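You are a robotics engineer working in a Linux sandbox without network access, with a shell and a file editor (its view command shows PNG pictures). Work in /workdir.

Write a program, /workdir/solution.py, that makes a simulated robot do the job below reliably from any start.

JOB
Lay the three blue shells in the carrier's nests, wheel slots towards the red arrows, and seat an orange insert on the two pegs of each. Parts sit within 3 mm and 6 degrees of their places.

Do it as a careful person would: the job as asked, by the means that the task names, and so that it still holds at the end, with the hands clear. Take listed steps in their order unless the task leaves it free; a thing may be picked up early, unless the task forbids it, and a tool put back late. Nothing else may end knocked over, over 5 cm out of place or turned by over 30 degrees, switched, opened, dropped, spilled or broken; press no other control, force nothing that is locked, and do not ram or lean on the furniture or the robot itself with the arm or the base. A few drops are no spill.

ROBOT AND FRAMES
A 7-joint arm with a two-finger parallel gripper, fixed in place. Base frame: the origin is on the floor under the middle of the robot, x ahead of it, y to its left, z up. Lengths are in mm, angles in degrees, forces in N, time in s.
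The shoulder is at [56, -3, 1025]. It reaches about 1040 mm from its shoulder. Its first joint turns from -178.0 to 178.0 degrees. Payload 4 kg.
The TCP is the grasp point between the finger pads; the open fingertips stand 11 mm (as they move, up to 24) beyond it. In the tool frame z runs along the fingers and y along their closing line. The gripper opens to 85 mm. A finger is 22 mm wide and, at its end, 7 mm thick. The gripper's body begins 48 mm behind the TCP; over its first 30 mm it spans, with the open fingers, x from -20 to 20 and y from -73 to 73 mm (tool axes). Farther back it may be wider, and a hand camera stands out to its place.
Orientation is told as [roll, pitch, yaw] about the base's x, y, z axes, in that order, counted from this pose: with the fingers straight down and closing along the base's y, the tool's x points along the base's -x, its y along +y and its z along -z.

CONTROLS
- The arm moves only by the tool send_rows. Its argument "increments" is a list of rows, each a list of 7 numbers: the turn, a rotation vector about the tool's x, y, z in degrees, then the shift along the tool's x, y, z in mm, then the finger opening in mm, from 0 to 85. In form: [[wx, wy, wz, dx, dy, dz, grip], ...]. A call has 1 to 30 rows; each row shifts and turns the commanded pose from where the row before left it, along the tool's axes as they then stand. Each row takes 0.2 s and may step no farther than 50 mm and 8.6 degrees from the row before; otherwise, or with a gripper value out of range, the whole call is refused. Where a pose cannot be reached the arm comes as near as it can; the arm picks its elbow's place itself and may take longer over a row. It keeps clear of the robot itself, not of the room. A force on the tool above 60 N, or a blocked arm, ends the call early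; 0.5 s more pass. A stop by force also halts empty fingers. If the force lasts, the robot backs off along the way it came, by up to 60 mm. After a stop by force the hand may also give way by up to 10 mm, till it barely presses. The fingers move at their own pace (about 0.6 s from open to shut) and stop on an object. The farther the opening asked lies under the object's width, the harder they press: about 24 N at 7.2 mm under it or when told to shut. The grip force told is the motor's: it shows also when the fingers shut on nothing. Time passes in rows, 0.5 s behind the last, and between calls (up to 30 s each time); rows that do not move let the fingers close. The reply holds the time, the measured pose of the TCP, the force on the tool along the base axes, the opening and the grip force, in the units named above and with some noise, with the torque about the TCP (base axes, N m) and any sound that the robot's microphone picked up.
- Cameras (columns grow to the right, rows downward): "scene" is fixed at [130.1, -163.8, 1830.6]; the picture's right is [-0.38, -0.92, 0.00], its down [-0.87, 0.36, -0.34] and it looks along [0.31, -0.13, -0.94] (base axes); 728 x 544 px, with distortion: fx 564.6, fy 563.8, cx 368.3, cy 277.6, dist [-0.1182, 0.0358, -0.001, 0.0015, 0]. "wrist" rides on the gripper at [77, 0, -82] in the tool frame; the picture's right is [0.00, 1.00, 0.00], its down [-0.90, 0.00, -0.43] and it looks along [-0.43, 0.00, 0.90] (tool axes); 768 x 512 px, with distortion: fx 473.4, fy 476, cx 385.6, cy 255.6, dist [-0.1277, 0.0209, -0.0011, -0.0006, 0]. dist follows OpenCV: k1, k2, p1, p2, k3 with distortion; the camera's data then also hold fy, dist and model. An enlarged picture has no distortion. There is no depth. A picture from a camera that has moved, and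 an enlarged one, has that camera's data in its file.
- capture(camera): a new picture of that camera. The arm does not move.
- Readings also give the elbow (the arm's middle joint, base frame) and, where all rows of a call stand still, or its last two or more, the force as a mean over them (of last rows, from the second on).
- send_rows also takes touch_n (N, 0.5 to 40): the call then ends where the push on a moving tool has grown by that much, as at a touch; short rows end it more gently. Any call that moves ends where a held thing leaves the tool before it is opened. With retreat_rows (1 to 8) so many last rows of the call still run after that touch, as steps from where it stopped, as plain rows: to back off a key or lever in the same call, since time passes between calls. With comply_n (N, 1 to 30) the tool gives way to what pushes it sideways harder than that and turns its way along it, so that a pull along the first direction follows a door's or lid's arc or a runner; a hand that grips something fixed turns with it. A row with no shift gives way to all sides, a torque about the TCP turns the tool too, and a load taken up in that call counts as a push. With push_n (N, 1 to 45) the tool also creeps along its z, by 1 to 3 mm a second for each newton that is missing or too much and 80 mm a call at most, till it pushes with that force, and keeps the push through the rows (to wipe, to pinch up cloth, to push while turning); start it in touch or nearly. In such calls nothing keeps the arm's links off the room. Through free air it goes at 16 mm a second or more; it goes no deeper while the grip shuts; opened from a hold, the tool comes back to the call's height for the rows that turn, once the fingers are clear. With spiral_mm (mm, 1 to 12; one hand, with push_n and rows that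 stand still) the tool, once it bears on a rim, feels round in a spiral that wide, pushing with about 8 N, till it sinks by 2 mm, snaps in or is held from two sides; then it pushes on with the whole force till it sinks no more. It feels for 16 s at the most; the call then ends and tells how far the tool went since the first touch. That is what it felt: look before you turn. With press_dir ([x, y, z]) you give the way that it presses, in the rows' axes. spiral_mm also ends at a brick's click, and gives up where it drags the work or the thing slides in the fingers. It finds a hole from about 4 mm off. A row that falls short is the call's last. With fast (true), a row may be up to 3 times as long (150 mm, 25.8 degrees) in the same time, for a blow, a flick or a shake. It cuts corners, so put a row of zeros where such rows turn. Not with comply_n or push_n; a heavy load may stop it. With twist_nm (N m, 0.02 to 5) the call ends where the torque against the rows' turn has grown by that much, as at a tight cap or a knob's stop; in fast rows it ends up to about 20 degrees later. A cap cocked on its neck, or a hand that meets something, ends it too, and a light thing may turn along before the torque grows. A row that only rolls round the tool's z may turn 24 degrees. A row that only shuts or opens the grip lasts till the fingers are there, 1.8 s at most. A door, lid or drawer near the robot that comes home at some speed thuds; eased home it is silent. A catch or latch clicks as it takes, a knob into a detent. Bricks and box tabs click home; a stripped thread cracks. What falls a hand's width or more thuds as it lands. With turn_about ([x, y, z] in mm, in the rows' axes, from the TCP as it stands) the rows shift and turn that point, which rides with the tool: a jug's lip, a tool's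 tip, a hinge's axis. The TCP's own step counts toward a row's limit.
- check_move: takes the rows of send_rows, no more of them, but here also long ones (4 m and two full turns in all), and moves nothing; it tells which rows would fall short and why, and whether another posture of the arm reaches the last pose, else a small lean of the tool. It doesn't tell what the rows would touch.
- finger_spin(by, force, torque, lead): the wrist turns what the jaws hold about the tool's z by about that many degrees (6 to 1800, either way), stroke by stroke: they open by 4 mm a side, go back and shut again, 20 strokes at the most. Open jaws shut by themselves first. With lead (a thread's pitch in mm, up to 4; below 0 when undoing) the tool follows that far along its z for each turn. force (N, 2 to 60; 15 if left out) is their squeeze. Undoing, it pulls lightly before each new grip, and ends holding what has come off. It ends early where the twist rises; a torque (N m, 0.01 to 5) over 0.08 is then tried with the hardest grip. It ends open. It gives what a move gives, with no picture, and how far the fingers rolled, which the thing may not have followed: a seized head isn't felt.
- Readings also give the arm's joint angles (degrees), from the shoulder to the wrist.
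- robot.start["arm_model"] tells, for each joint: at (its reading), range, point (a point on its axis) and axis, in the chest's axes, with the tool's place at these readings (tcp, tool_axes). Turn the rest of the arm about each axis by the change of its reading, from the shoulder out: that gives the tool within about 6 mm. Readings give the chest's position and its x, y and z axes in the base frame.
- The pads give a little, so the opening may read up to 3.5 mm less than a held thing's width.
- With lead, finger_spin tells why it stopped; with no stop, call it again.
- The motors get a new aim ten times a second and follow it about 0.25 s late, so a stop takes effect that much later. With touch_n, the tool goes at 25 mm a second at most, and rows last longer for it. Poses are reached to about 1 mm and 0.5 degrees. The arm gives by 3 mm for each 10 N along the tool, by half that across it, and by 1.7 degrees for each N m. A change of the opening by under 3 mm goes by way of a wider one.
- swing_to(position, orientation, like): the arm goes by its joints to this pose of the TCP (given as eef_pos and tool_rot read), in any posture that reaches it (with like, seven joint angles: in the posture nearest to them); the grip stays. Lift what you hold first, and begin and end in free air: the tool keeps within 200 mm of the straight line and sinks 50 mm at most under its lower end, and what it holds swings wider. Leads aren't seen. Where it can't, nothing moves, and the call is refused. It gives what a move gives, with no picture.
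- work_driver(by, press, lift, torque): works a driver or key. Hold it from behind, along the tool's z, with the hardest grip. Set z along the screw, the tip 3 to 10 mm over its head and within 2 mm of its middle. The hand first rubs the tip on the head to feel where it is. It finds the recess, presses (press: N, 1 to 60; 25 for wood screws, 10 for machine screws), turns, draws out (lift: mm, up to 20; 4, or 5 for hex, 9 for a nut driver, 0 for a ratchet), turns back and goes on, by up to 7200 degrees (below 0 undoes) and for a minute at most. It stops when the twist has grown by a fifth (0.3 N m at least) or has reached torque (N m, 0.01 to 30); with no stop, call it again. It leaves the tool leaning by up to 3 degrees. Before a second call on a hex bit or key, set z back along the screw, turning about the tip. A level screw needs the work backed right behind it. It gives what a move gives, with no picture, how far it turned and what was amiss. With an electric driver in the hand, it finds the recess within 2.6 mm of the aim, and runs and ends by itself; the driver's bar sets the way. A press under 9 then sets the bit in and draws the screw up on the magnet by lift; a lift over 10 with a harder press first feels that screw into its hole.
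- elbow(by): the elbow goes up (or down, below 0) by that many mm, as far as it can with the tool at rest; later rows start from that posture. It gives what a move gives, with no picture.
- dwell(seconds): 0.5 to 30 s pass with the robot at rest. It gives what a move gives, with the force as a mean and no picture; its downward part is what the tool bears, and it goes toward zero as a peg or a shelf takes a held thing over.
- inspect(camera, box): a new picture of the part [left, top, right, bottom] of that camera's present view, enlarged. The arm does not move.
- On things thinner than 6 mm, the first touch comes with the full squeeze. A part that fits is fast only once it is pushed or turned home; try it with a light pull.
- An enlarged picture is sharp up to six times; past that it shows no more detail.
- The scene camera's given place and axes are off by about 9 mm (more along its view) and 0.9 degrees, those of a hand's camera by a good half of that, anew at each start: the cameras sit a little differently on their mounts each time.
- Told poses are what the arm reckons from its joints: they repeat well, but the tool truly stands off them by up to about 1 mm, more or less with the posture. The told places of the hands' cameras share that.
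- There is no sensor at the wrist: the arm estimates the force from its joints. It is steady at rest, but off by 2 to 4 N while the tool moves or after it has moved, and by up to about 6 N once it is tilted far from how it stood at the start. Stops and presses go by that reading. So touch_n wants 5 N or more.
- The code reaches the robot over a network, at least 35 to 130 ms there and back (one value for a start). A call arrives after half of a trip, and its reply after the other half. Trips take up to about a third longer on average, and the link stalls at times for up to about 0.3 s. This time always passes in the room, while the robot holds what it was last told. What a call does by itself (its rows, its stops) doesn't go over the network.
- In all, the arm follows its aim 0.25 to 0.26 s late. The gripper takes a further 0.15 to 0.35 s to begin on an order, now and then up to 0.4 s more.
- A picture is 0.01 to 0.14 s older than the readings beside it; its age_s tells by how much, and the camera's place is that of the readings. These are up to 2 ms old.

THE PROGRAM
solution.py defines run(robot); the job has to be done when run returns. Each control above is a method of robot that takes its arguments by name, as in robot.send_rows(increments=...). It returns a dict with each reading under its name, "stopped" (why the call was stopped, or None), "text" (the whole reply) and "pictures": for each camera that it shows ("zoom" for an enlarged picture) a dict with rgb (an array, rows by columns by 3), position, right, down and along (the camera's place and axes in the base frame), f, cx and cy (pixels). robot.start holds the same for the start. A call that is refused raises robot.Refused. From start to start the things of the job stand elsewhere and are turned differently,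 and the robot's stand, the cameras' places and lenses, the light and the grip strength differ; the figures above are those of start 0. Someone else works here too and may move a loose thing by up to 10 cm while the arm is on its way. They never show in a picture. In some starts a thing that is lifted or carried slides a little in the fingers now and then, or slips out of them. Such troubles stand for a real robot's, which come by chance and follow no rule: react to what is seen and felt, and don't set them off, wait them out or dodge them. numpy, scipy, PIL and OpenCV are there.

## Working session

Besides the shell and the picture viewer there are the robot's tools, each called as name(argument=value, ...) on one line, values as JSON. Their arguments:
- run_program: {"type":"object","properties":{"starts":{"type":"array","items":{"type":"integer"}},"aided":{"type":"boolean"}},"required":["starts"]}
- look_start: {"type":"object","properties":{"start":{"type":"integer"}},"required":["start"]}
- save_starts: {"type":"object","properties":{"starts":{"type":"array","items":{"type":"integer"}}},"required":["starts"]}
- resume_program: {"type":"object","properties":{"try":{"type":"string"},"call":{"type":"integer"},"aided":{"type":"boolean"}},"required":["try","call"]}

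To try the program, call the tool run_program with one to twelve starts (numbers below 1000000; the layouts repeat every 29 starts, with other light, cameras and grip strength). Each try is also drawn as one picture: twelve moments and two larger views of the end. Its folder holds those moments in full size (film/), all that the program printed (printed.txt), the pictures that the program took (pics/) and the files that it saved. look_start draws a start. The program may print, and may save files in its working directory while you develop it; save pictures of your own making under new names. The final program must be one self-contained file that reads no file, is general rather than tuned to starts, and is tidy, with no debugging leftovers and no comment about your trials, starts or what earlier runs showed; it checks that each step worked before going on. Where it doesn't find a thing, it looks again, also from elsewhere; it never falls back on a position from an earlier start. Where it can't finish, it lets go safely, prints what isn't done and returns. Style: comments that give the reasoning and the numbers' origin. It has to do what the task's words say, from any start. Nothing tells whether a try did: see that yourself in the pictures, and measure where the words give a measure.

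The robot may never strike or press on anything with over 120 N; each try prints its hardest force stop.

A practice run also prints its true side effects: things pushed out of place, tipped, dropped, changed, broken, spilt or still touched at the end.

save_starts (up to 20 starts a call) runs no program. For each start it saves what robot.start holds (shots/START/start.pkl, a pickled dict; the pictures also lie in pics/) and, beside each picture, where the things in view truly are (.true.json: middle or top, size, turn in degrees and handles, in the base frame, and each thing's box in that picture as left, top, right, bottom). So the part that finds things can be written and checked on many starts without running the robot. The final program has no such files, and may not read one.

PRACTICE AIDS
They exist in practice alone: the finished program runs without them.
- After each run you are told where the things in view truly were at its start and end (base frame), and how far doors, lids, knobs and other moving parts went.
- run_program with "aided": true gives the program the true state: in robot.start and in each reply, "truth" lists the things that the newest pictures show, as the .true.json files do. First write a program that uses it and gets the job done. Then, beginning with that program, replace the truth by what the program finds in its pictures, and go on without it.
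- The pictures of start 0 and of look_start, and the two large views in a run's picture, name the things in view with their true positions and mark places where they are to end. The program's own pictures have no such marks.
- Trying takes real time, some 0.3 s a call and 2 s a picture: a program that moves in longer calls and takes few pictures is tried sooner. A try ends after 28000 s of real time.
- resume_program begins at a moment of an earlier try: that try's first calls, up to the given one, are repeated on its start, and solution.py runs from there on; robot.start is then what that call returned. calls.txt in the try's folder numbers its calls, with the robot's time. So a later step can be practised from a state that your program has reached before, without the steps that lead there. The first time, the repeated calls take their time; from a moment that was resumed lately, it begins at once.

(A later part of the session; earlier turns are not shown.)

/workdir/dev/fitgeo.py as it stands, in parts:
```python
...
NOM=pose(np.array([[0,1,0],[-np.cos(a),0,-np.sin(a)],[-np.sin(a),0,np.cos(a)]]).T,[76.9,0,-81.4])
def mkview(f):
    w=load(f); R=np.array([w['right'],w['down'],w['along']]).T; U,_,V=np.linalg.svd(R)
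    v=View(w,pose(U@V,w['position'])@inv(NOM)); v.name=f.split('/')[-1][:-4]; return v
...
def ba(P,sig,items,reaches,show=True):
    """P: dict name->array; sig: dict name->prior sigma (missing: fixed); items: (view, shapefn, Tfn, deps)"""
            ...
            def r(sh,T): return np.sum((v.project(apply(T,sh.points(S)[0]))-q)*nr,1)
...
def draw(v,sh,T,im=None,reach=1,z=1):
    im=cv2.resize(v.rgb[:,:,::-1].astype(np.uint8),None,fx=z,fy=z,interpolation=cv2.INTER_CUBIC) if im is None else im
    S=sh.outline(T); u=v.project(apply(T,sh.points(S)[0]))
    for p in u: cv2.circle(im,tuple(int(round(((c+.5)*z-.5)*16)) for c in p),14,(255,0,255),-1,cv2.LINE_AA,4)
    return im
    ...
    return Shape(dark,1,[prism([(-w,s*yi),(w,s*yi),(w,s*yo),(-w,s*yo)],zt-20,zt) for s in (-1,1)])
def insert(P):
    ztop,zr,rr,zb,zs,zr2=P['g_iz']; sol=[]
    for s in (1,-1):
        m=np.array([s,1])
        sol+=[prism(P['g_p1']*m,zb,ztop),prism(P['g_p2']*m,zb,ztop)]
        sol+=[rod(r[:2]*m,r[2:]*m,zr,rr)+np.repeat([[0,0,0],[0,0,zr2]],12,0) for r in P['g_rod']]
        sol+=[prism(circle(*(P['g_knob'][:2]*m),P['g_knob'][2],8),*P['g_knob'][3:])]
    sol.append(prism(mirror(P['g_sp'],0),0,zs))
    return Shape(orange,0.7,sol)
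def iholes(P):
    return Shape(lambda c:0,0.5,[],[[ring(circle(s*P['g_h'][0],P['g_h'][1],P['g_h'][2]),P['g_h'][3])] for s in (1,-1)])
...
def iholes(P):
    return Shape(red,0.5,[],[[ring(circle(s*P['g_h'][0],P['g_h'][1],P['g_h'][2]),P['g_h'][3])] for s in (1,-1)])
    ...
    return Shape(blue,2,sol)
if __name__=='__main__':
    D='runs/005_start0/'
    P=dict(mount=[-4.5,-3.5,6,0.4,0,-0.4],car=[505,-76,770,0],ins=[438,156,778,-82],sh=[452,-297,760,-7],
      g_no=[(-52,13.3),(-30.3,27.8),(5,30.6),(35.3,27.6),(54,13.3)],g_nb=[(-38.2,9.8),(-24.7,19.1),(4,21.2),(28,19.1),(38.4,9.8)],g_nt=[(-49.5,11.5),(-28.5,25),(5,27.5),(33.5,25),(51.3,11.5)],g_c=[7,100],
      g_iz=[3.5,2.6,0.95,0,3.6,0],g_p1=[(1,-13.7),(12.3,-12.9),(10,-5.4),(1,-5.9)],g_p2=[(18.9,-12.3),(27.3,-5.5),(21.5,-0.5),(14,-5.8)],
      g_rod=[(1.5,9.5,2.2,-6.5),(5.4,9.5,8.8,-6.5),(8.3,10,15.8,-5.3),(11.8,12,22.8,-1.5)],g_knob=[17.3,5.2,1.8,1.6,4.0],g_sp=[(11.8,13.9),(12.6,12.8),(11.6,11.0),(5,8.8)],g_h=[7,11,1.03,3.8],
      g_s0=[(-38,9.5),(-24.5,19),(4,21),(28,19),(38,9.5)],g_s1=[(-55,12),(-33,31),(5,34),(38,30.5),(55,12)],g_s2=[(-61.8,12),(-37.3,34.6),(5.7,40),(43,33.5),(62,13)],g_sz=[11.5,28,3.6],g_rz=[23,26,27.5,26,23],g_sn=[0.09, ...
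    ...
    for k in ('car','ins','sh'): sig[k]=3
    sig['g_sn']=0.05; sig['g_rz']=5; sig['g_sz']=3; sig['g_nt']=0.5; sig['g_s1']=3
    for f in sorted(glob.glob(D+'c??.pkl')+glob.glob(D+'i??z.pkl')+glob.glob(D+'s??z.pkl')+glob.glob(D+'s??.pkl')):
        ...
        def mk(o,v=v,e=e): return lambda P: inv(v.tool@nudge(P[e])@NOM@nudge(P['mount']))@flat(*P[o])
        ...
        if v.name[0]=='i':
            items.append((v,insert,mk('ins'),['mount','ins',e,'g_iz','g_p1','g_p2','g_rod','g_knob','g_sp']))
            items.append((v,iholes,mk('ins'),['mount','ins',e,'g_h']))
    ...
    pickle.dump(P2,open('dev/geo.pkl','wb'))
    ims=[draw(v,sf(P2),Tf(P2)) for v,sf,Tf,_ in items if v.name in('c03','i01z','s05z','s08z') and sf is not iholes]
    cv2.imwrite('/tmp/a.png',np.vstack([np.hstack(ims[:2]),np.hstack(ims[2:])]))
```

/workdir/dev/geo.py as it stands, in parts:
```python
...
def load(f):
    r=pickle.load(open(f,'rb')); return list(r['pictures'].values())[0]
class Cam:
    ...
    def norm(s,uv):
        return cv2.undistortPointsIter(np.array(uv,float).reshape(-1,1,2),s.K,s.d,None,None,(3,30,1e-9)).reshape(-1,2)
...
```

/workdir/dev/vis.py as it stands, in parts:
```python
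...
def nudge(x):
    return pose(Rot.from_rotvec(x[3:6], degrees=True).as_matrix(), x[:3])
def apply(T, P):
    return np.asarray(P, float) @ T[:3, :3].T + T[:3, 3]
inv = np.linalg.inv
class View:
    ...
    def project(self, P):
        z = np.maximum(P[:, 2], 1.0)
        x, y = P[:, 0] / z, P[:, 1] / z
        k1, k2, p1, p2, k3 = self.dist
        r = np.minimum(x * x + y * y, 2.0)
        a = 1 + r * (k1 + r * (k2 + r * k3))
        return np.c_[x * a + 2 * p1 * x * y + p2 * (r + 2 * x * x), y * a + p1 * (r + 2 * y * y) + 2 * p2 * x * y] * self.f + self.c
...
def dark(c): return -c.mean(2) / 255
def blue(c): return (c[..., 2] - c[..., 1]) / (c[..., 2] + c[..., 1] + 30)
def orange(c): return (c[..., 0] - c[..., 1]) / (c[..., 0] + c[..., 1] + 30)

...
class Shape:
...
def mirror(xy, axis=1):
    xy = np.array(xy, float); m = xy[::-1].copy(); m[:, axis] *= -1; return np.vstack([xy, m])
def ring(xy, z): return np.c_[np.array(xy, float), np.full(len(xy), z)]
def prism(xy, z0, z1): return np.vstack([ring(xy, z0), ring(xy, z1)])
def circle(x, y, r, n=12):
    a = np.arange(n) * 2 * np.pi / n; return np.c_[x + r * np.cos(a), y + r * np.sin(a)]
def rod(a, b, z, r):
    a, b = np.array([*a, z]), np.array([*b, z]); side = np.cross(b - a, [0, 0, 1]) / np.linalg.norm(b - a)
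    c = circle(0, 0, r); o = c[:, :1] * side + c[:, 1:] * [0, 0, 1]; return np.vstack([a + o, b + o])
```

View /tmp/a.png

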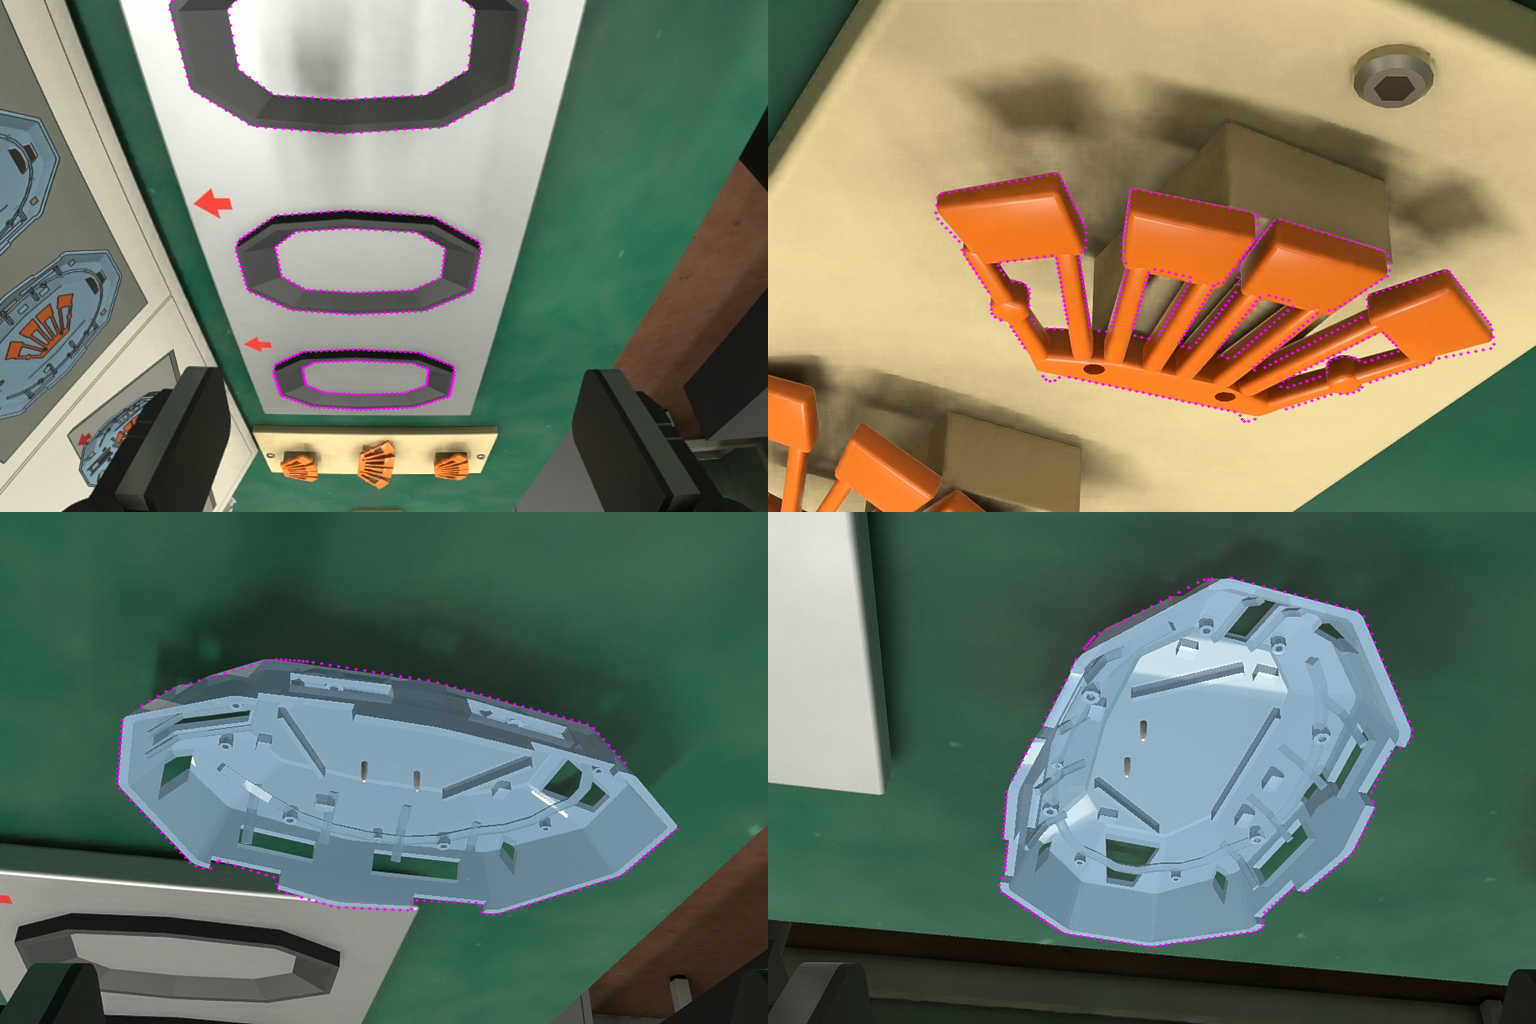

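```bash
cd /workdir; python3 - <<'EOF'
s=open('dev/fitgeo.py').read()
i=s.index("def insert(P):"); j=s.index("def iholes(P):")
s=s[:i]+'''def insert(P):
    z=P['g_iz']; sol=[]
    for s in (1,-1):
        m=np.array([s,1])
        sol+=[prism(P['g_p1']*m,z[0],z[1]),prism(P['g_p2']*m,z[2],z[3])]
        sol+=[rod(r[:2]*m,r[2:4]*m,r[4],z[6])+np.repeat([[0,0,0],[0,0,r[5]]],12,0) for r in P['g_rod']]
        sol+=[prism(circle(*(P['g_knob'][:2]*m),P['g_knob'][2],8),*P['g_knob'][3:])]
    sol.append(prism(mirror(P['g_sp'],0),z[4],z[5]))
    return Shape(orange,0.7,sol)
'''+s[j:]
s=s.replace("g_iz=[3.5,2.6,0.95,0,3.6,0]","g_iz=[0,2.6,0,2.6,0,3.4,1.0]")
s=s.replace("g_rod=[(1.5,9.5,2.2,-6.5),(5.4,9.5,8.8,-6.5),(8.3,10,15.8,-5.3),(11.8,12,22.8,-1.5)]","g_rod=[(1.6,9.5,2.3,-6.5,2.6,-1),(5.5,9.5,8.8,-6.5,2.6,-1),(8.4,10,15.6,-5.3,2.6,-1),(11.8,12,22.8,-1.5,2.6,-1)]")
s=s.replace("sig['g_sn']=0.05;","sig['g_sn']=0.05; sig['g_c']=[2,0.001]; sig['g_rod']=[1,.001,1,.001,2,2]; sig['g_h']=[.001,.001,1,.001];")
s=s.replace("g_h=[7,11,1.03,3.8]","g_h=[7,11,1.03,3.6]").replace("ins=[438,156,778,-82]","ins=[438,156,778.3,-82]")
s=s.replace("v.name in('c03','i01z','s05z','s08z')","v.name in('i04z','i01z','i06z','i08z')")
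open('dev/fitgeo.py','w').write(s)
EOF
time python3 dev/fitgeo.py | tail -22
```

```text
mount [-4.91, -3.3, 6.44, 0.44, 0.14, -0.44]
car [504.77, -75.67, 770.87, 0.07]
ins [438.01, 156.06, 778.0, -81.54]
sh [451.6, -297.24, 760.79, -6.88]
g_no [[-51.9, 13.32], [-30.31, 27.8], [5.1, 30.63], [35.17, 27.61], [53.57, 13.52]]
g_nb [[-37.48, 9.55], [-24.15, 18.84], [4.18, 20.86], [27.46, 18.87], [37.87, 9.6]]
g_nt [[-49.5, 11.5], [-28.51, 25.08], [5.0, 27.61], [33.5, 25.03], [51.3, 11.5]]
g_c [5.51, 100.0]
g_iz [0.23, 2.75, 0.18, 2.2, 0.22, 3.27, 1.01]
g_p1 [[0.93, -13.83], [12.42, -12.99], [10.4, -5.68], [0.83, -5.73]]
g_p2 [[18.9, -12.7], [27.61, -5.9], [21.84, -0.36], [13.97, -6.08]]
g_rod [[1.68, 9.5, 2.36, -6.5, 3.14, -0.46], [5.57, 9.5, 8.85, -6.5, 2.96, -0.44], [8.41, 10.0, 15.62, -5.3, 2.88, -0.71], [11.84, 12.0, 23.0, -1.5, 2.75, -0.97]]
g_knob [17.38, 5.34, 1.81, 0.72, 3.0]
g_sp [[11.74, 13.93], [12.99, 12.34], [13.25, 11.44], [5.58, 8.83]]
g_h [7.0, 11.0, 1.06, 3.6]
g_s0 [[-38.0, 9.5], [-24.46, 18.53], [4.02, 20.81], [27.99, 18.92], [38.0, 9.5]]
g_s1 [[-56.47, 11.89], [-32.85, 29.7], [5.26, 32.75], [36.98, 29.51], [55.44, 14.22]]
g_s2 [[-63.53, 12.96], [-37.68, 34.85], [6.01, 39.76], [43.66, 33.77], [63.52, 12.9]]
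g_sz [10.4, 28.0, 2.63]
g_rz [20.95, 25.85, 27.91, 24.9, 18.94]
g_sn [0.09, 0.53, 0.43, 0.91]
ec00 [0.59, 0.31, -0.13, -0.02, 0.11, -0.03] ec01 [0.14, 0.49, -0.62, -0.02, 0.11, -0.02] ec02 [0.76, -0.11, 0.23, -0.0, 0.19, -0.03] ec03 [0.87, -0.47, -0.95, 0.03, -0.04, 0.01] ec04 [-0.24, 0.11, 0.22, 0.0, -0.06, -0.01] ec05 [0.27, -0.2, -0.22, 0.02, -0.02, -0.01] ec06 [0.01, 0.15, 0.04, -0.01, -0.03, 0.01] ec07 [0.42, 0.18, 0.23, -0.05, -0.01, 0.01] ec08 [0.95, -0.34, -0.01, -0.05, -0.03, 0.06] ec09 [-0.23, 0.25, 0.14, -0.06, -0.02, -0.0] ei00 [0.24, 0.14, 0.16, 0.05, -0.2, 0.08] ei01 [0.06, -0.42, -0.1, -0.03, -0.16, 0.03] ei02 [-0.25, 0.1, 0.71, 0.05, -0.04, -0.01] ei03 [0.28, 0.03, -0.12, 0.0, -0.11, -0.04] ei04 [-0.16, -0.18, -0.77, 0.01, 0.12, 0.05] ei05 [-0.37, -0.03, 0.19, 0.0, -0.01, -0.03] ei06 [0.23, -0.14, -0.42, 0.05, 0.06, -0.07] ei07 [0.57, 0.37, -0.13, -0.02, -0.01, 0.01] ei08 [0.49, -0.2, 0.03, -0.04, -0.04, 0.04] ei09 [0.19, -0.08, 0.36, 0.04, 0.21, -0.06] es00 [-0.2, 0.03, 0.26, -0.0, 0.01, 0.01] es01 [-0.77, -0.29, 0.09, -0.03, -0.0, 0.01] es02 [-0.41, 0.04, -0.1, 0.0, -0.04, -0.04] es03 [-0.42, 0.33, 0.47, 0.02, -0.01, -0.0] es04 [-0.56, -0.23, -0.29, 0.02, -0.04, -0.02] es05 [-0.51, -0.19, -0.36, 0.03, -0.03, -0.02] es06 [-0.37, -0.02, -0.31, 0.02, -0.03, 0.03] es07 [0.26, 0.11, -0.06, -0.01, 0.02, 0.02] es08 [-0.66, 0.13, 0.37, 0.04, 0.02, -0.0] es09 [-0.28, 0.06, -0.07, 0.0, -0.01, -0.01] es10 [-0.39, 0.17, -0.04, -0.02, 0.02, 0.02] es11 [-0.43, -0.33, 0.43, 0.0, 0.07, 0.01] esa [-0.08, 0.27, 0.76, -0.01, -0.0, -0.0] 
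real	0m21.420s
user	0m39.988s
sys	0m0.227s
```

View /tmp/a.png

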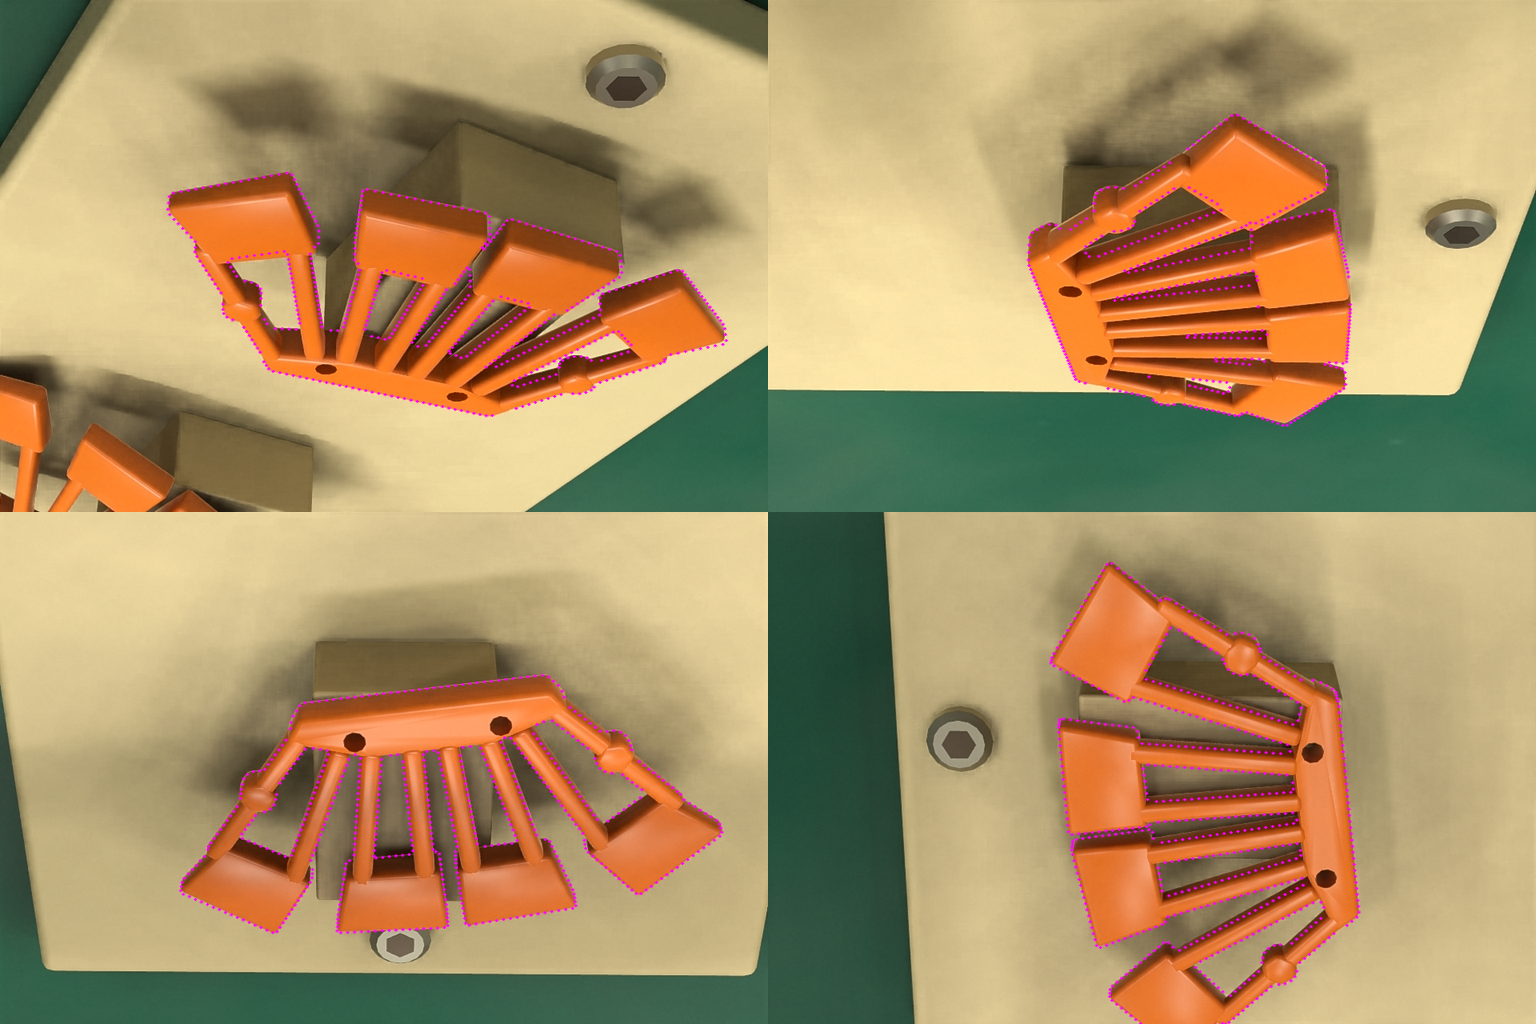

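```bash
cd /workdir; python3 - <<'EOF'
s=open('dev/vis.py').read()
i=s.index("def rod(")
s=s[:i]+'''def rod(a, b, wide, high):
    a, b = np.array(a, float), np.array(b, float); side = np.cross(b - a, [0, 0, 1]) / np.linalg.norm(b - a)
    c = circle(0, 0, 1); o = wide * c[:, :1] * side + c[:, 1:] * [0, 0, high]; return np.vstack([a + o, b + o])
'''
open('dev/vis.py','w').write(s)
s=open('dev/fitgeo.py').read()
s=s.replace("rod(r[:2]*m,r[2:4]*m,r[4],z[6])+np.repeat([[0,0,0],[0,0,r[5]]],12,0)","rod([*r[:2]*m,r[4]],[*r[2:4]*m,r[5]],z[6],z[7])")
s=s.replace("g_iz=[0,2.6,0,2.6,0,3.4,1.0]","g_iz=[0,2.9,0,2.9,0,3.5,1.0,0.6]").replace("2.6,-1)","2.9,2.6)")
s=s.replace("g_sp=[(11.8,13.9),(12.6,12.8),(11.6,11.0),(5,8.8)]","g_sp=[(11.8,13.9),(13,11.7),(9,9.7),(4,8.8)]")
s=s.replace("g_knob=[17.3,5.2,1.8,1.6,4.0]","g_knob=[17.3,5.2,1.8,1,3.5]")
s=s.replace("prism(P['g_p1']*m,z[0],z[1]),prism(P['g_p2']*m,z[2],z[3])","np.vstack([ring(P['g_p1']*m,z[0]),np.c_[P['g_p1']*m,z[1]+P['g_pz'][0]*np.array([1,1,0,0])]]),np.vstack([ring(P['g_p2']*m,z[2]),np.c_[P['g_p2']*m,z[3]+P['g_pz'][1]*np.array([1,1,0,0])]])")
s=s.replace("g_h=[7,11,1.03,3.6],","g_h=[7,11,1.03,3.6],g_pz=[0,0],g_f=[11,42.5,49.5,11],g_peg=[7,11,0.85,1.8,8.5,0],").replace("'g_knob','g_sp']))","'g_knob','g_sp','g_pz']))")
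s=s.replace("if __name__","""def tan(c): return (c[...,0]-c[...,2])/(c[...,0]+c[...,2]+30)
def pegs(P):
    x,y,r,z0,z1,x0=P['g_peg']
    return Shape(tan,0.4,[np.vstack([ring(circle(x0+s*x,y,r*np.cos(a)),z) for a,z in [(0,z0)]+[(a,z1-r+r*np.sin(a)) for a in (0,.5,1,1.4)]]) for s in (-1,1)])
if __name__""")
s=s.replace("    s1={k","""        if v.name[0]=='s' and v.name[-1]=='z': items.append((v,pegs,mk('sh'),['mount','sh',e,'g_peg']))
    s1={k""")
s=s.replace("('i04z','i01z','i06z','i08z')","('i04z','i01z')")
s=s.replace("    cv2.imwrite('/tmp/a.png',np.vstack([np.hstack(ims[:2]),np.hstack(ims[2:])]))","""    for v,sf,Tf,_ in items:
        if sf is pegs and v.name in('s01z','s05z','s06z','s10z'):
            u=v.project(apply(Tf(P2),[[0,11,5]]))[0].astype(int); im=draw(v,sf(P2),Tf(P2),z=4); ims.append(im[4*u[1]-192:4*u[1]+192,4*u[0]-192:4*u[0]+192])
    cv2.imwrite('/tmp/a.png',np.vstack([np.hstack(ims[:2]),np.hstack(ims[2:])]))""")
open('dev/fitgeo.py','w').write(s)
EOF
time python3 dev/fitgeo.py | tail -27 | grep -v ec00
```

```text
0.4 0.105 11667
0.4 0.104 11640
mount [-4.92, -3.37, 6.25, 0.4, 0.15, -0.41]
car [504.76, -75.69, 771.07, 0.05]
ins [438.0, 156.06, 778.15, -81.56]
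sh [451.65, -297.22, 760.63, -6.91]
g_no [[-51.9, 13.32], [-30.31, 27.79], [5.11, 30.63], [35.16, 27.61], [53.56, 13.52]]
g_nb [[-37.48, 9.55], [-24.15, 18.84], [4.18, 20.85], [27.46, 18.87], [37.87, 9.6]]
g_nt [[-49.5, 11.5], [-28.51, 25.08], [5.0, 27.6], [33.5, 25.03], [51.3, 11.5]]
g_c [5.52, 100.0]
g_iz [0.16, 3.1, 0.12, 2.74, 0.15, 3.24, 1.01, 1.64]
g_p1 [[0.93, -13.85], [12.41, -13.0], [10.33, -5.67], [0.85, -5.82]]
g_p2 [[18.91, -12.71], [27.62, -5.91], [21.9, -0.46], [14.05, -5.98]]
g_rod [[1.68, 9.5, 2.36, -6.5, 2.87, 2.36], [5.57, 9.5, 8.85, -6.5, 2.69, 2.18], [8.42, 10.0, 15.62, -5.3, 2.54, 1.91], [11.88, 12.0, 22.98, -1.5, 2.32, 1.5]]
g_knob [17.38, 5.33, 1.81, 0.68, 2.93]
g_sp [[11.76, 13.93], [13.48, 11.58], [8.57, 9.81], [3.96, 8.87]]
g_h [7.0, 11.0, 1.06, 3.6]
g_pz [-0.42, -0.56]
g_f [11.0, 42.5, 49.5, 11.0]
g_peg [6.94, 10.86, 0.73, 2.51, 7.34, -0.07]
g_s0 [[-38.0, 9.5], [-24.45, 18.48], [4.02, 20.61], [28.0, 18.91], [38.0, 9.5]]
g_s1 [[-55.53, 12.66], [-32.87, 29.79], [5.05, 32.81], [36.97, 29.52], [55.69, 14.16]]
g_s2 [[-63.62, 12.97], [-37.75, 34.87], [5.97, 39.8], [43.67, 33.8], [63.52, 12.91]]
g_sz [10.55, 28.0, 2.64]
g_rz [21.17, 26.05, 28.14, 25.14, 19.2]
g_sn [0.09, 0.53, 0.43, 0.9]
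real	0m25.390s
user	0m46.691s
sys	0m0.426s
```

View /tmp/a.png

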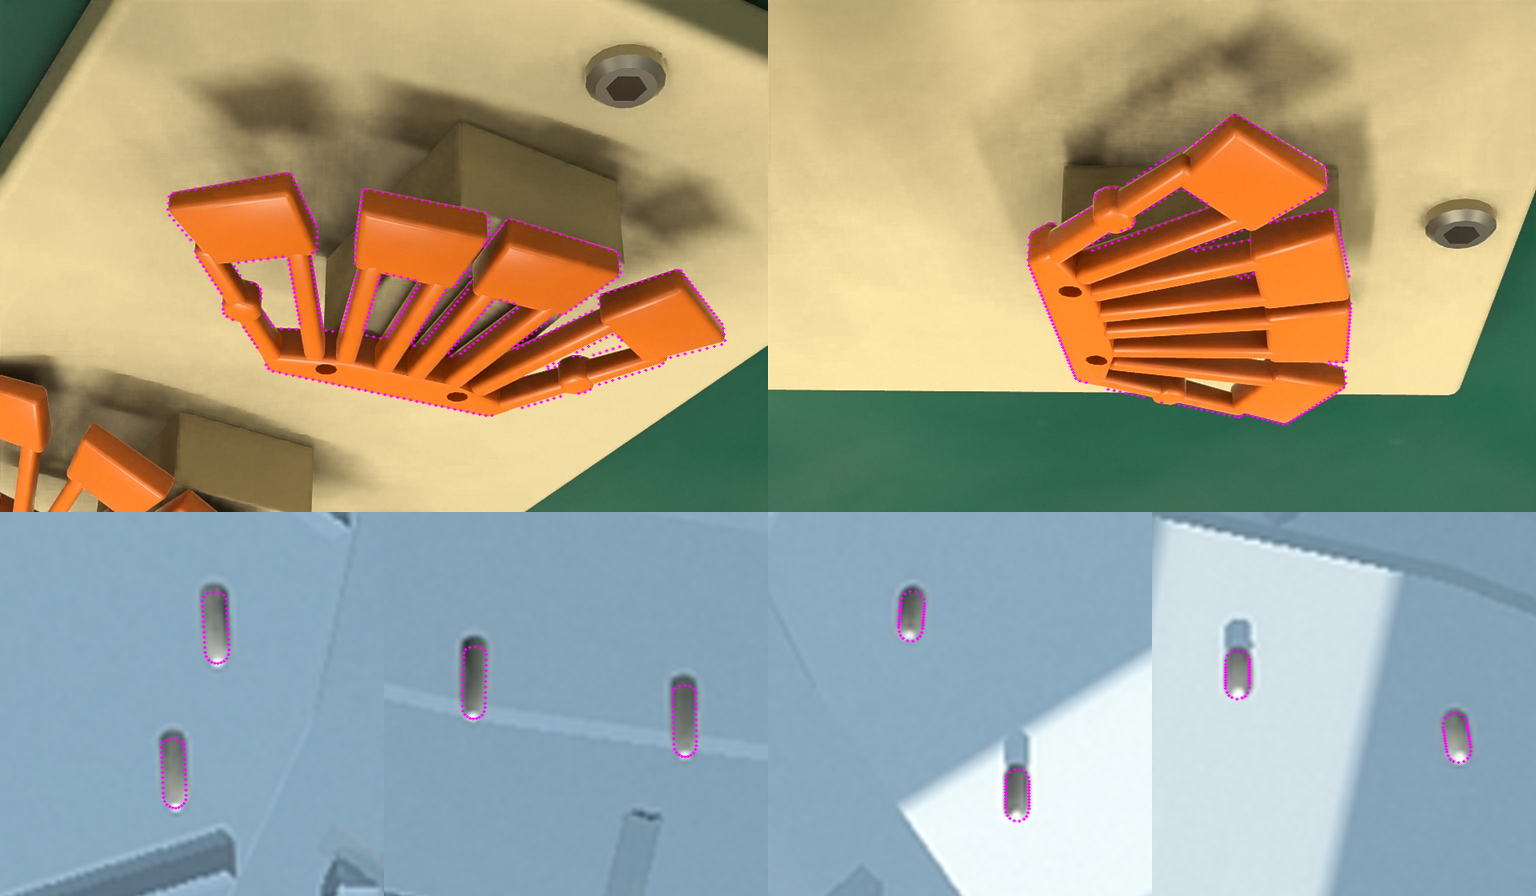

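```bash
cd /workdir; python3 - <<'EOF'
s=open('dev/vis.py').read()
s=s.replace("return (c[..., 2] - c[..., 1]) / (c[..., 2] + c[..., 1] + 30)","return c[..., 2] - c[..., 1]").replace("return (c[..., 0] - c[..., 1]) / (c[..., 0] + c[..., 1] + 30)","return c[..., 0] - c[..., 1]")
open('dev/vis.py','w').write(s)
s=open('dev/fitgeo.py').read()
s=s.replace("return (c[...,0]-c[...,2])/(c[...,0]+c[...,2]+30)","return c[...,0]-c[...,2]").replace("g_iz=[0,2.9,0,2.9,0,3.5,1.0,0.6]","g_iz=[0,2.9,0,2.9,0,3.5,1.0,0.9]")
open('dev/fitgeo.py','w').write(s)
EOF
time python3 dev/fitgeo.py | tail -27 | grep -v ec00
python3 -c "
import sys; sys.path.insert(0,'dev')
from geo import *
c=load('runs/005_start0/i04z.pkl')['rgb'].astype(float)[100:440,240:620]
im=cv2.imread('/tmp/a.png')[:512]
a=np.clip((c[...,0]-c[...,1])*2,0,255); 
c2=load('runs/005_start0/s05z.pkl')['rgb'].astype(float)[100:440,240:620]
b=np.clip((c2[...,2]-c2[...,1])*3+128,0,255)
x=cv2.resize(np.hstack([a,b]).astype(np.uint8),(1536,687))
cv2.imwrite('/tmp/a.png',np.vstack([im,np.dstack([x]*3)]))"
```

```text
0.4 0.097 11849
0.4 0.096 11832
mount [-4.9, -3.26, 6.17, 0.44, 0.14, -0.47]
car [504.74, -75.68, 771.11, 0.1]
ins [438.06, 156.08, 778.17, -81.53]
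sh [451.54, -297.22, 760.02, -6.84]
g_no [[-51.9, 13.32], [-30.31, 27.8], [5.1, 30.63], [35.17, 27.61], [53.57, 13.52]]
g_nb [[-37.48, 9.55], [-24.15, 18.84], [4.17, 20.86], [27.46, 18.88], [37.87, 9.6]]
g_nt [[-49.5, 11.5], [-28.51, 25.08], [5.0, 27.61], [33.5, 25.04], [51.3, 11.5]]
g_c [5.51, 100.0]
g_iz [0.13, 3.15, 0.16, 2.67, 0.24, 3.28, 0.96, 0.43]
g_p1 [[0.94, -13.83], [12.44, -13.0], [10.32, -5.67], [0.88, -5.82]]
g_p2 [[18.9, -12.79], [27.57, -5.93], [21.9, -0.5], [13.94, -5.94]]
g_rod [[1.68, 9.5, 2.37, -6.5, 3.43, 3.09], [5.56, 9.5, 8.86, -6.5, 3.36, 2.95], [8.43, 10.0, 15.6, -5.3, 3.27, 2.68], [11.88, 12.0, 22.97, -1.5, 3.13, 2.28]]
g_knob [17.37, 5.34, 1.8, 0.6, 3.0]
g_sp [[11.76, 13.92], [13.56, 11.61], [7.66, 9.51], [4.26, 9.0]]
g_h [7.0, 11.0, 1.06, 3.6]
g_pz [-0.48, -0.6]
g_f [11.0, 42.5, 49.5, 11.0]
g_peg [6.95, 10.89, 0.78, 2.59, 7.51, 0.06]
g_s0 [[-38.0, 9.5], [-24.47, 18.86], [3.98, 21.09], [27.97, 18.85], [38.0, 9.5]]
g_s1 [[-57.31, 11.78], [-32.22, 30.77], [4.4, 30.28], [36.7, 30.47], [55.0, 12.0]]
g_s2 [[-63.52, 12.95], [-37.63, 34.85], [6.1, 39.77], [43.79, 33.77], [63.65, 12.91]]
g_sz [12.18, 28.0, 2.52]
g_rz [21.55, 26.47, 28.49, 25.5, 19.55]
g_sn [0.08, 0.54, 0.43, 0.91]
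real	0m25.474s
user	0m47.030s
sys	0m0.397s
```

View /tmp/a.png

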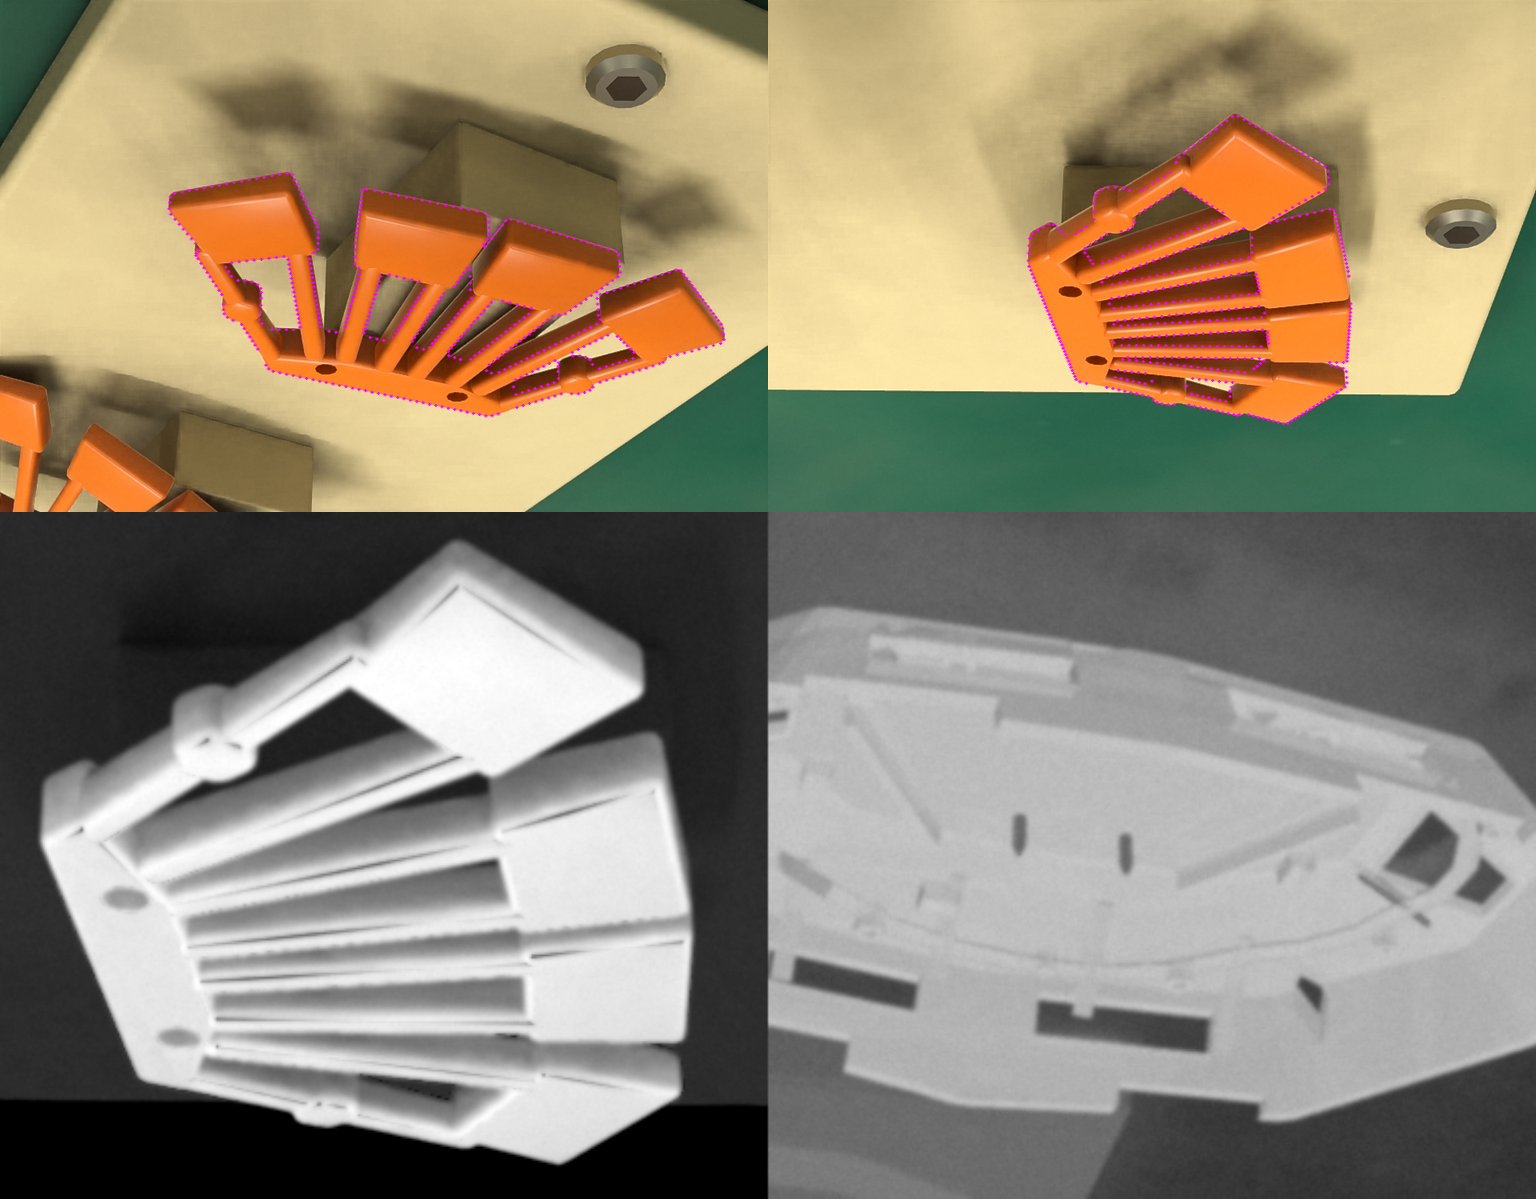

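```bash
cd /workdir; python3 - <<'EOF'
s=open('dev/vis.py').read()
s=s.replace("return c[..., 2] - c[..., 1]","return (c[..., 2] - c[..., 1]) / (c[..., 2] + c[..., 1] + 30)").replace("return c[..., 0] - c[..., 1]","return (c[..., 0] - c[..., 1]) / (c[..., 0] + c[..., 1] + 30)")
i=s.index("def rod(")
s=s[:i]+'''def rod(a, b, foot, r):
    a, b = np.array(a, float), np.array(b, float); side = np.cross(b - a, [0, 0, 1]) / np.linalg.norm(b - a)
    c = circle(0, 0, r)[:7]; o = c[:, :1] * side + c[:, 1:] * [0, 0, 1]
    top = np.vstack([a + o, b + o]); return np.vstack([top, ring(top[[0, 6, 7, 13], :2], foot)])
'''
open('dev/vis.py','w').write(s)
s=open('dev/fitgeo.py').read()
s=s.replace("r[5]],z[6],z[7])","r[5]],r[6],z[6])").replace("2.9,2.6)","2.9,2.4,1)").replace("[1,.001,1,.001,2,2]","[1,.001,1,.001,2,2,2]")
s=s.replace("return c[...,0]-c[...,2]","return (c[...,0]-c[...,2])/(c[...,0]+c[...,2]+30)")
s=s.replace("    cv2.imwrite('/tmp/a.png',np.vstack([np.hstack(ims[:2]),np.hstack(ims[2:])]))","    cv2.imwrite('/tmp/a.png',np.hstack(ims[:2]))")
open('dev/fitgeo.py','w').write(s)
EOF
time python3 dev/fitgeo.py | tail -27 | grep -v ec00 | grep -E '0.4 |mount|ins|g_iz|g_p|g_rod|g_knob|g_sp|g_h'
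```

```text
0.4 0.108 11776
0.4 0.107 11768
mount [-4.87, -3.21, 6.25, 0.44, 0.13, -0.39]
ins [437.98, 156.07, 778.14, -81.58]
g_iz [0.19, 3.16, 0.16, 2.72, 0.17, 3.29, 0.97, 0.9]
g_p1 [[0.93, -13.85], [12.42, -13.0], [10.32, -5.67], [0.85, -5.82]]
g_p2 [[18.91, -12.72], [27.64, -5.9], [21.88, -0.46], [14.03, -5.98]]
g_rod [[1.68, 9.5, 2.37, -6.5, 3.28, 2.87, 1.44], [5.57, 9.5, 8.85, -6.5, 3.11, 2.68, 1.39], [8.43, 10.0, 15.62, -5.3, 3.0, 2.33, 1.37], [11.9, 12.0, 22.98, -1.5, 2.8, 1.96, 1.29]]
g_knob [17.38, 5.33, 1.8, 0.71, 3.0]
g_sp [[11.73, 13.93], [13.56, 11.59], [8.47, 9.8], [4.02, 8.89]]
g_h [7.0, 11.0, 1.06, 3.6]
g_pz [-0.46, -0.56]
g_peg [6.94, 10.85, 0.72, 2.49, 7.33, -0.07]
real	0m25.984s
user	0m48.535s
sys	0m0.332s
```

View /tmp/a.png

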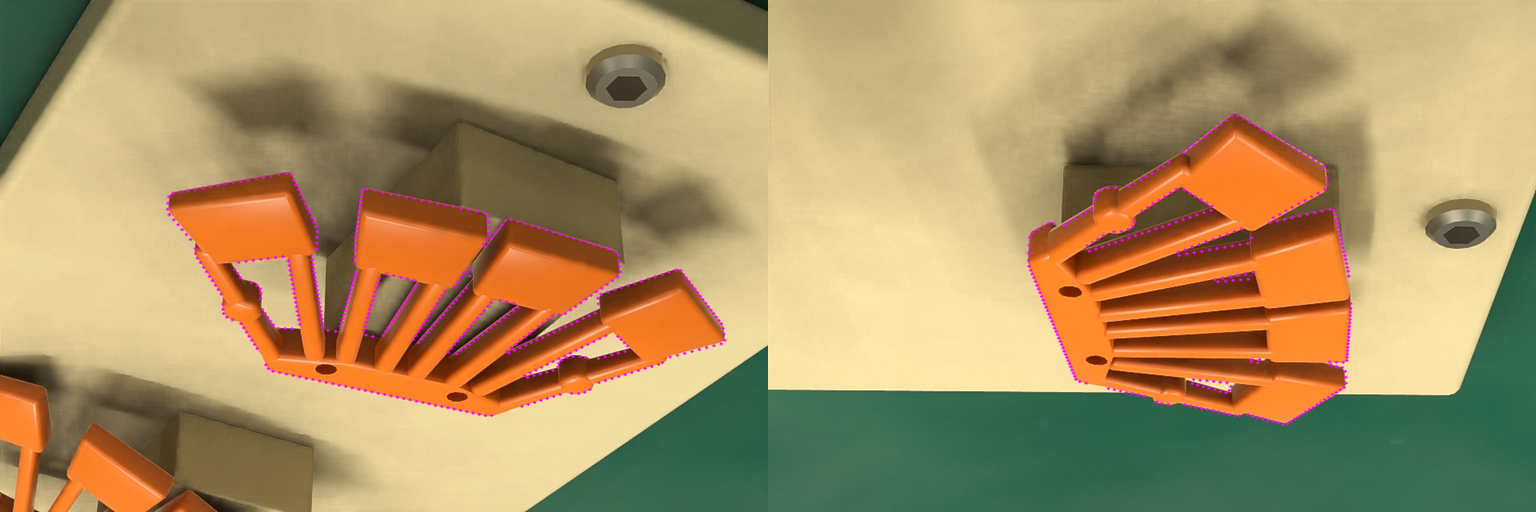

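```bash
cd /workdir; python3 - <<'EOF'
s=open('dev/vis.py').read()
i=s.index("def rod(")
s=s[:i]+'''def rod(a, b, section):
    a, b = np.array(a, float), np.array(b, float); side = np.array([b[1] - a[1], a[0] - b[0]]) / np.linalg.norm(b - a)
    return np.array([[*(end + w * side), z] for end in (a, b) for w, z in section])
'''
open('dev/vis.py','w').write(s)
s=open('dev/fitgeo.py').read()
i=s.index("def insert(P):"); j=s.index("def iholes(P):")
s=s[:i]+'''def insert(P):
    z=P['g_iz']; sol=[]
    for s in (1,-1):
        m=np.array([s,1])
        sol+=[prism(P['g_p1']*m,z[0],z[1]),prism(P['g_p2']*m,z[0],z[1])]
        sol+=[rod(r[:2]*m,r[2:4]*m,mirror(P['g_sec'],0)) for r in P['g_rod'][:,:4]]
        sol+=[prism(circle(*(P['g_knob'][:2]*m),P['g_knob'][2],8),*P['g_knob'][3:])]
    sol.append(prism(mirror(P['g_sp'],0),z[0],z[2]))
    for V in sol: V[:,2]*=1-P['g_pz'][0]*(V[:,0]/28)**2-P['g_pz'][1]*(V[:,1]/14)**2+P['g_pz'][2]*V[:,1]/14
    return Shape(orange,0.7,sol)
'''+s[j:]
s=s.replace("g_iz=[0,2.9,0,2.9,0,3.5,1.0,0.9]","g_iz=[0.15,3.2,3.3],g_sec=[(0.6,0.3),(0.97,0.9),(0.97,2.7),(0.5,3.3)]").replace("g_pz=[0,0]","g_pz=[0.2,0.05,0.05]").replace("'g_sp','g_pz'","'g_sp','g_pz','g_sec'")
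open('dev/fitgeo.py','w').write(s)
EOF
time python3 dev/fitgeo.py | tail -28 | grep -v ec00 | grep -E '0.4 |mount|ins|g_iz|g_p|g_rod|g_knob|g_sp|g_h|g_sec'
```

```text
0.4 0.107 11977
0.4 0.107 11959
mount [-4.93, -3.13, 6.15, 0.48, 0.15, -0.43]
ins [437.95, 156.07, 778.12, -81.53]
g_iz [0.3, 3.51, 3.45]
g_sec [[0.45, 0.83], [0.81, 1.26], [1.0, 2.88], [0.86, 3.56]]
g_p1 [[0.94, -13.82], [12.43, -13.02], [10.35, -5.67], [0.87, -5.84]]
g_p2 [[18.91, -12.72], [27.64, -5.94], [21.9, -0.44], [14.08, -5.99]]
g_rod [[1.68, 9.5, 2.36, -6.5, 2.9, 2.4, 1.0], [5.57, 9.5, 8.85, -6.5, 2.9, 2.4, 1.0], [8.41, 10.0, 15.61, -5.3, 2.9, 2.4, 1.0], [11.87, 12.0, 22.97, -1.5, 2.9, 2.4, 1.0]]
g_knob [17.39, 5.32, 1.81, 0.86, 3.51]
g_sp [[11.75, 13.94], [13.66, 11.56], [8.53, 9.85], [4.06, 8.99]]
g_h [7.0, 11.0, 1.06, 3.6]
g_pz [0.4, 0.08, 0.09]
g_peg [6.95, 10.87, 0.73, 2.51, 7.36, -0.04]
real	0m28.989s
user	0m54.340s
sys	0m0.368s
```

View /tmp/a.png

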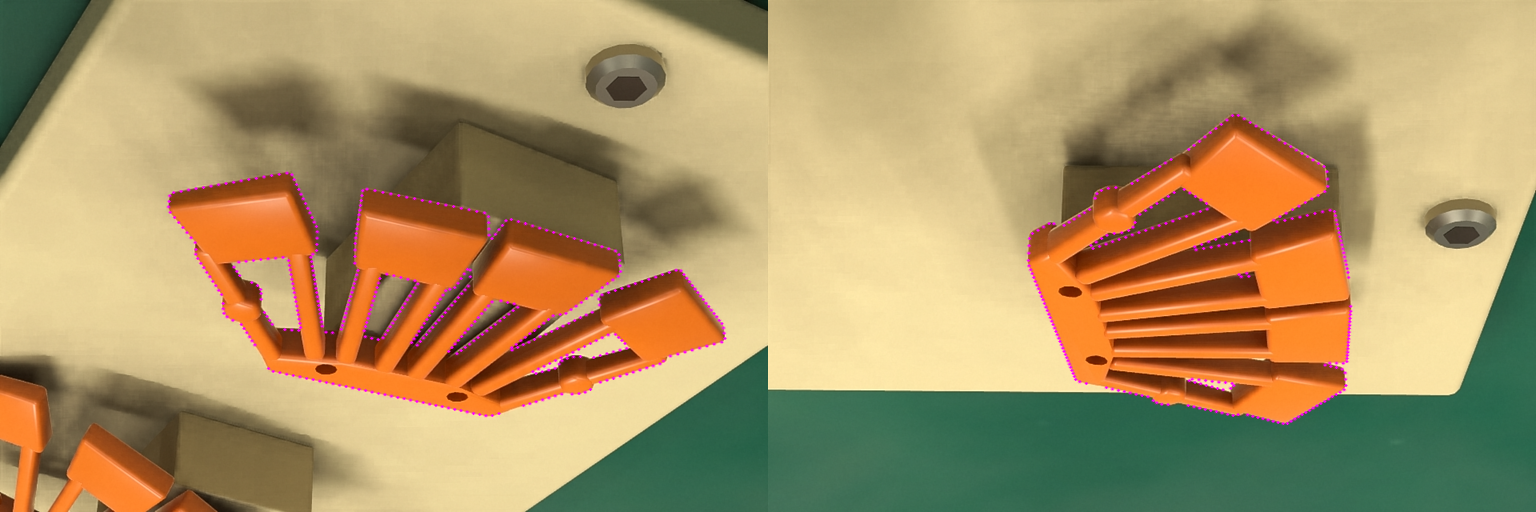

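```bash
cd /workdir; cat > dev/fing.py <<'EOF'
import sys; sys.path.insert(0,'dev')
from fitgeo import *
P=pickle.load(open('dev/geo.pkl','rb'))
D='runs/005_start0/'
vs=[mkview(f) for f in sorted(glob.glob(D+'c??.pkl')+glob.glob(D+'i??.pkl'))]
v=vs[0]; v.rgb=np.percentile(np.stack([q.rgb for q in vs]),85,axis=0).astype(np.float32)
def fingers(P):
    w,yi,yo,zt,c,x0=P['g_f']
    return Shape(dark,1,[[(x0+x,s*y,z) for y in (yi,yo) for x,z in [(-w,zt-25),(w,zt-25),(w,zt-c),(w-c,zt),(c-w,zt),(-w,zt-c)]] for s in (-1,1)])
P['g_f']=np.array([11,42.5,49.5,11,1.5,0]); P['gy']=np.zeros(6)
Tf=lambda P: inv(NOM@nudge(P['mount']))@nudge(P['gy'])
Q=ba(P,{'g_f':2,'gy':[.001,2,.001,.001,.001,.001]},[(v,fingers,Tf,['g_f','gy'])],[2,2,1.5,1,1,.7,.5])
print(Q['g_f'],Q['gy'])
v.rgb=np.clip((v.rgb/255)**0.6*255,0,255)
im=draw(v,fingers(Q),Tf(Q),z=4)
cv2.imwrite('/tmp/a.png',np.hstack([im[4*350:,4*70:4*260],im[4*350:,4*550:4*740]]))
EOF
python3 dev/fing.py
```

```text
2 1.268 100
2 0.241 111
1.5 0.217 111
1 0.187 114
1 0.165 114
0.7 0.159 112
0.5 0.155 108
[ 1.08752745e+01  4.23781761e+01  4.89711960e+01  1.14162327e+01
  2.94389150e+00 -1.77447053e-03] [-4.43595532e-10 -2.93540533e-01  1.04058189e-07 -1.29157666e-05
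  1.42738051e-07  1.30153624e-05]
```

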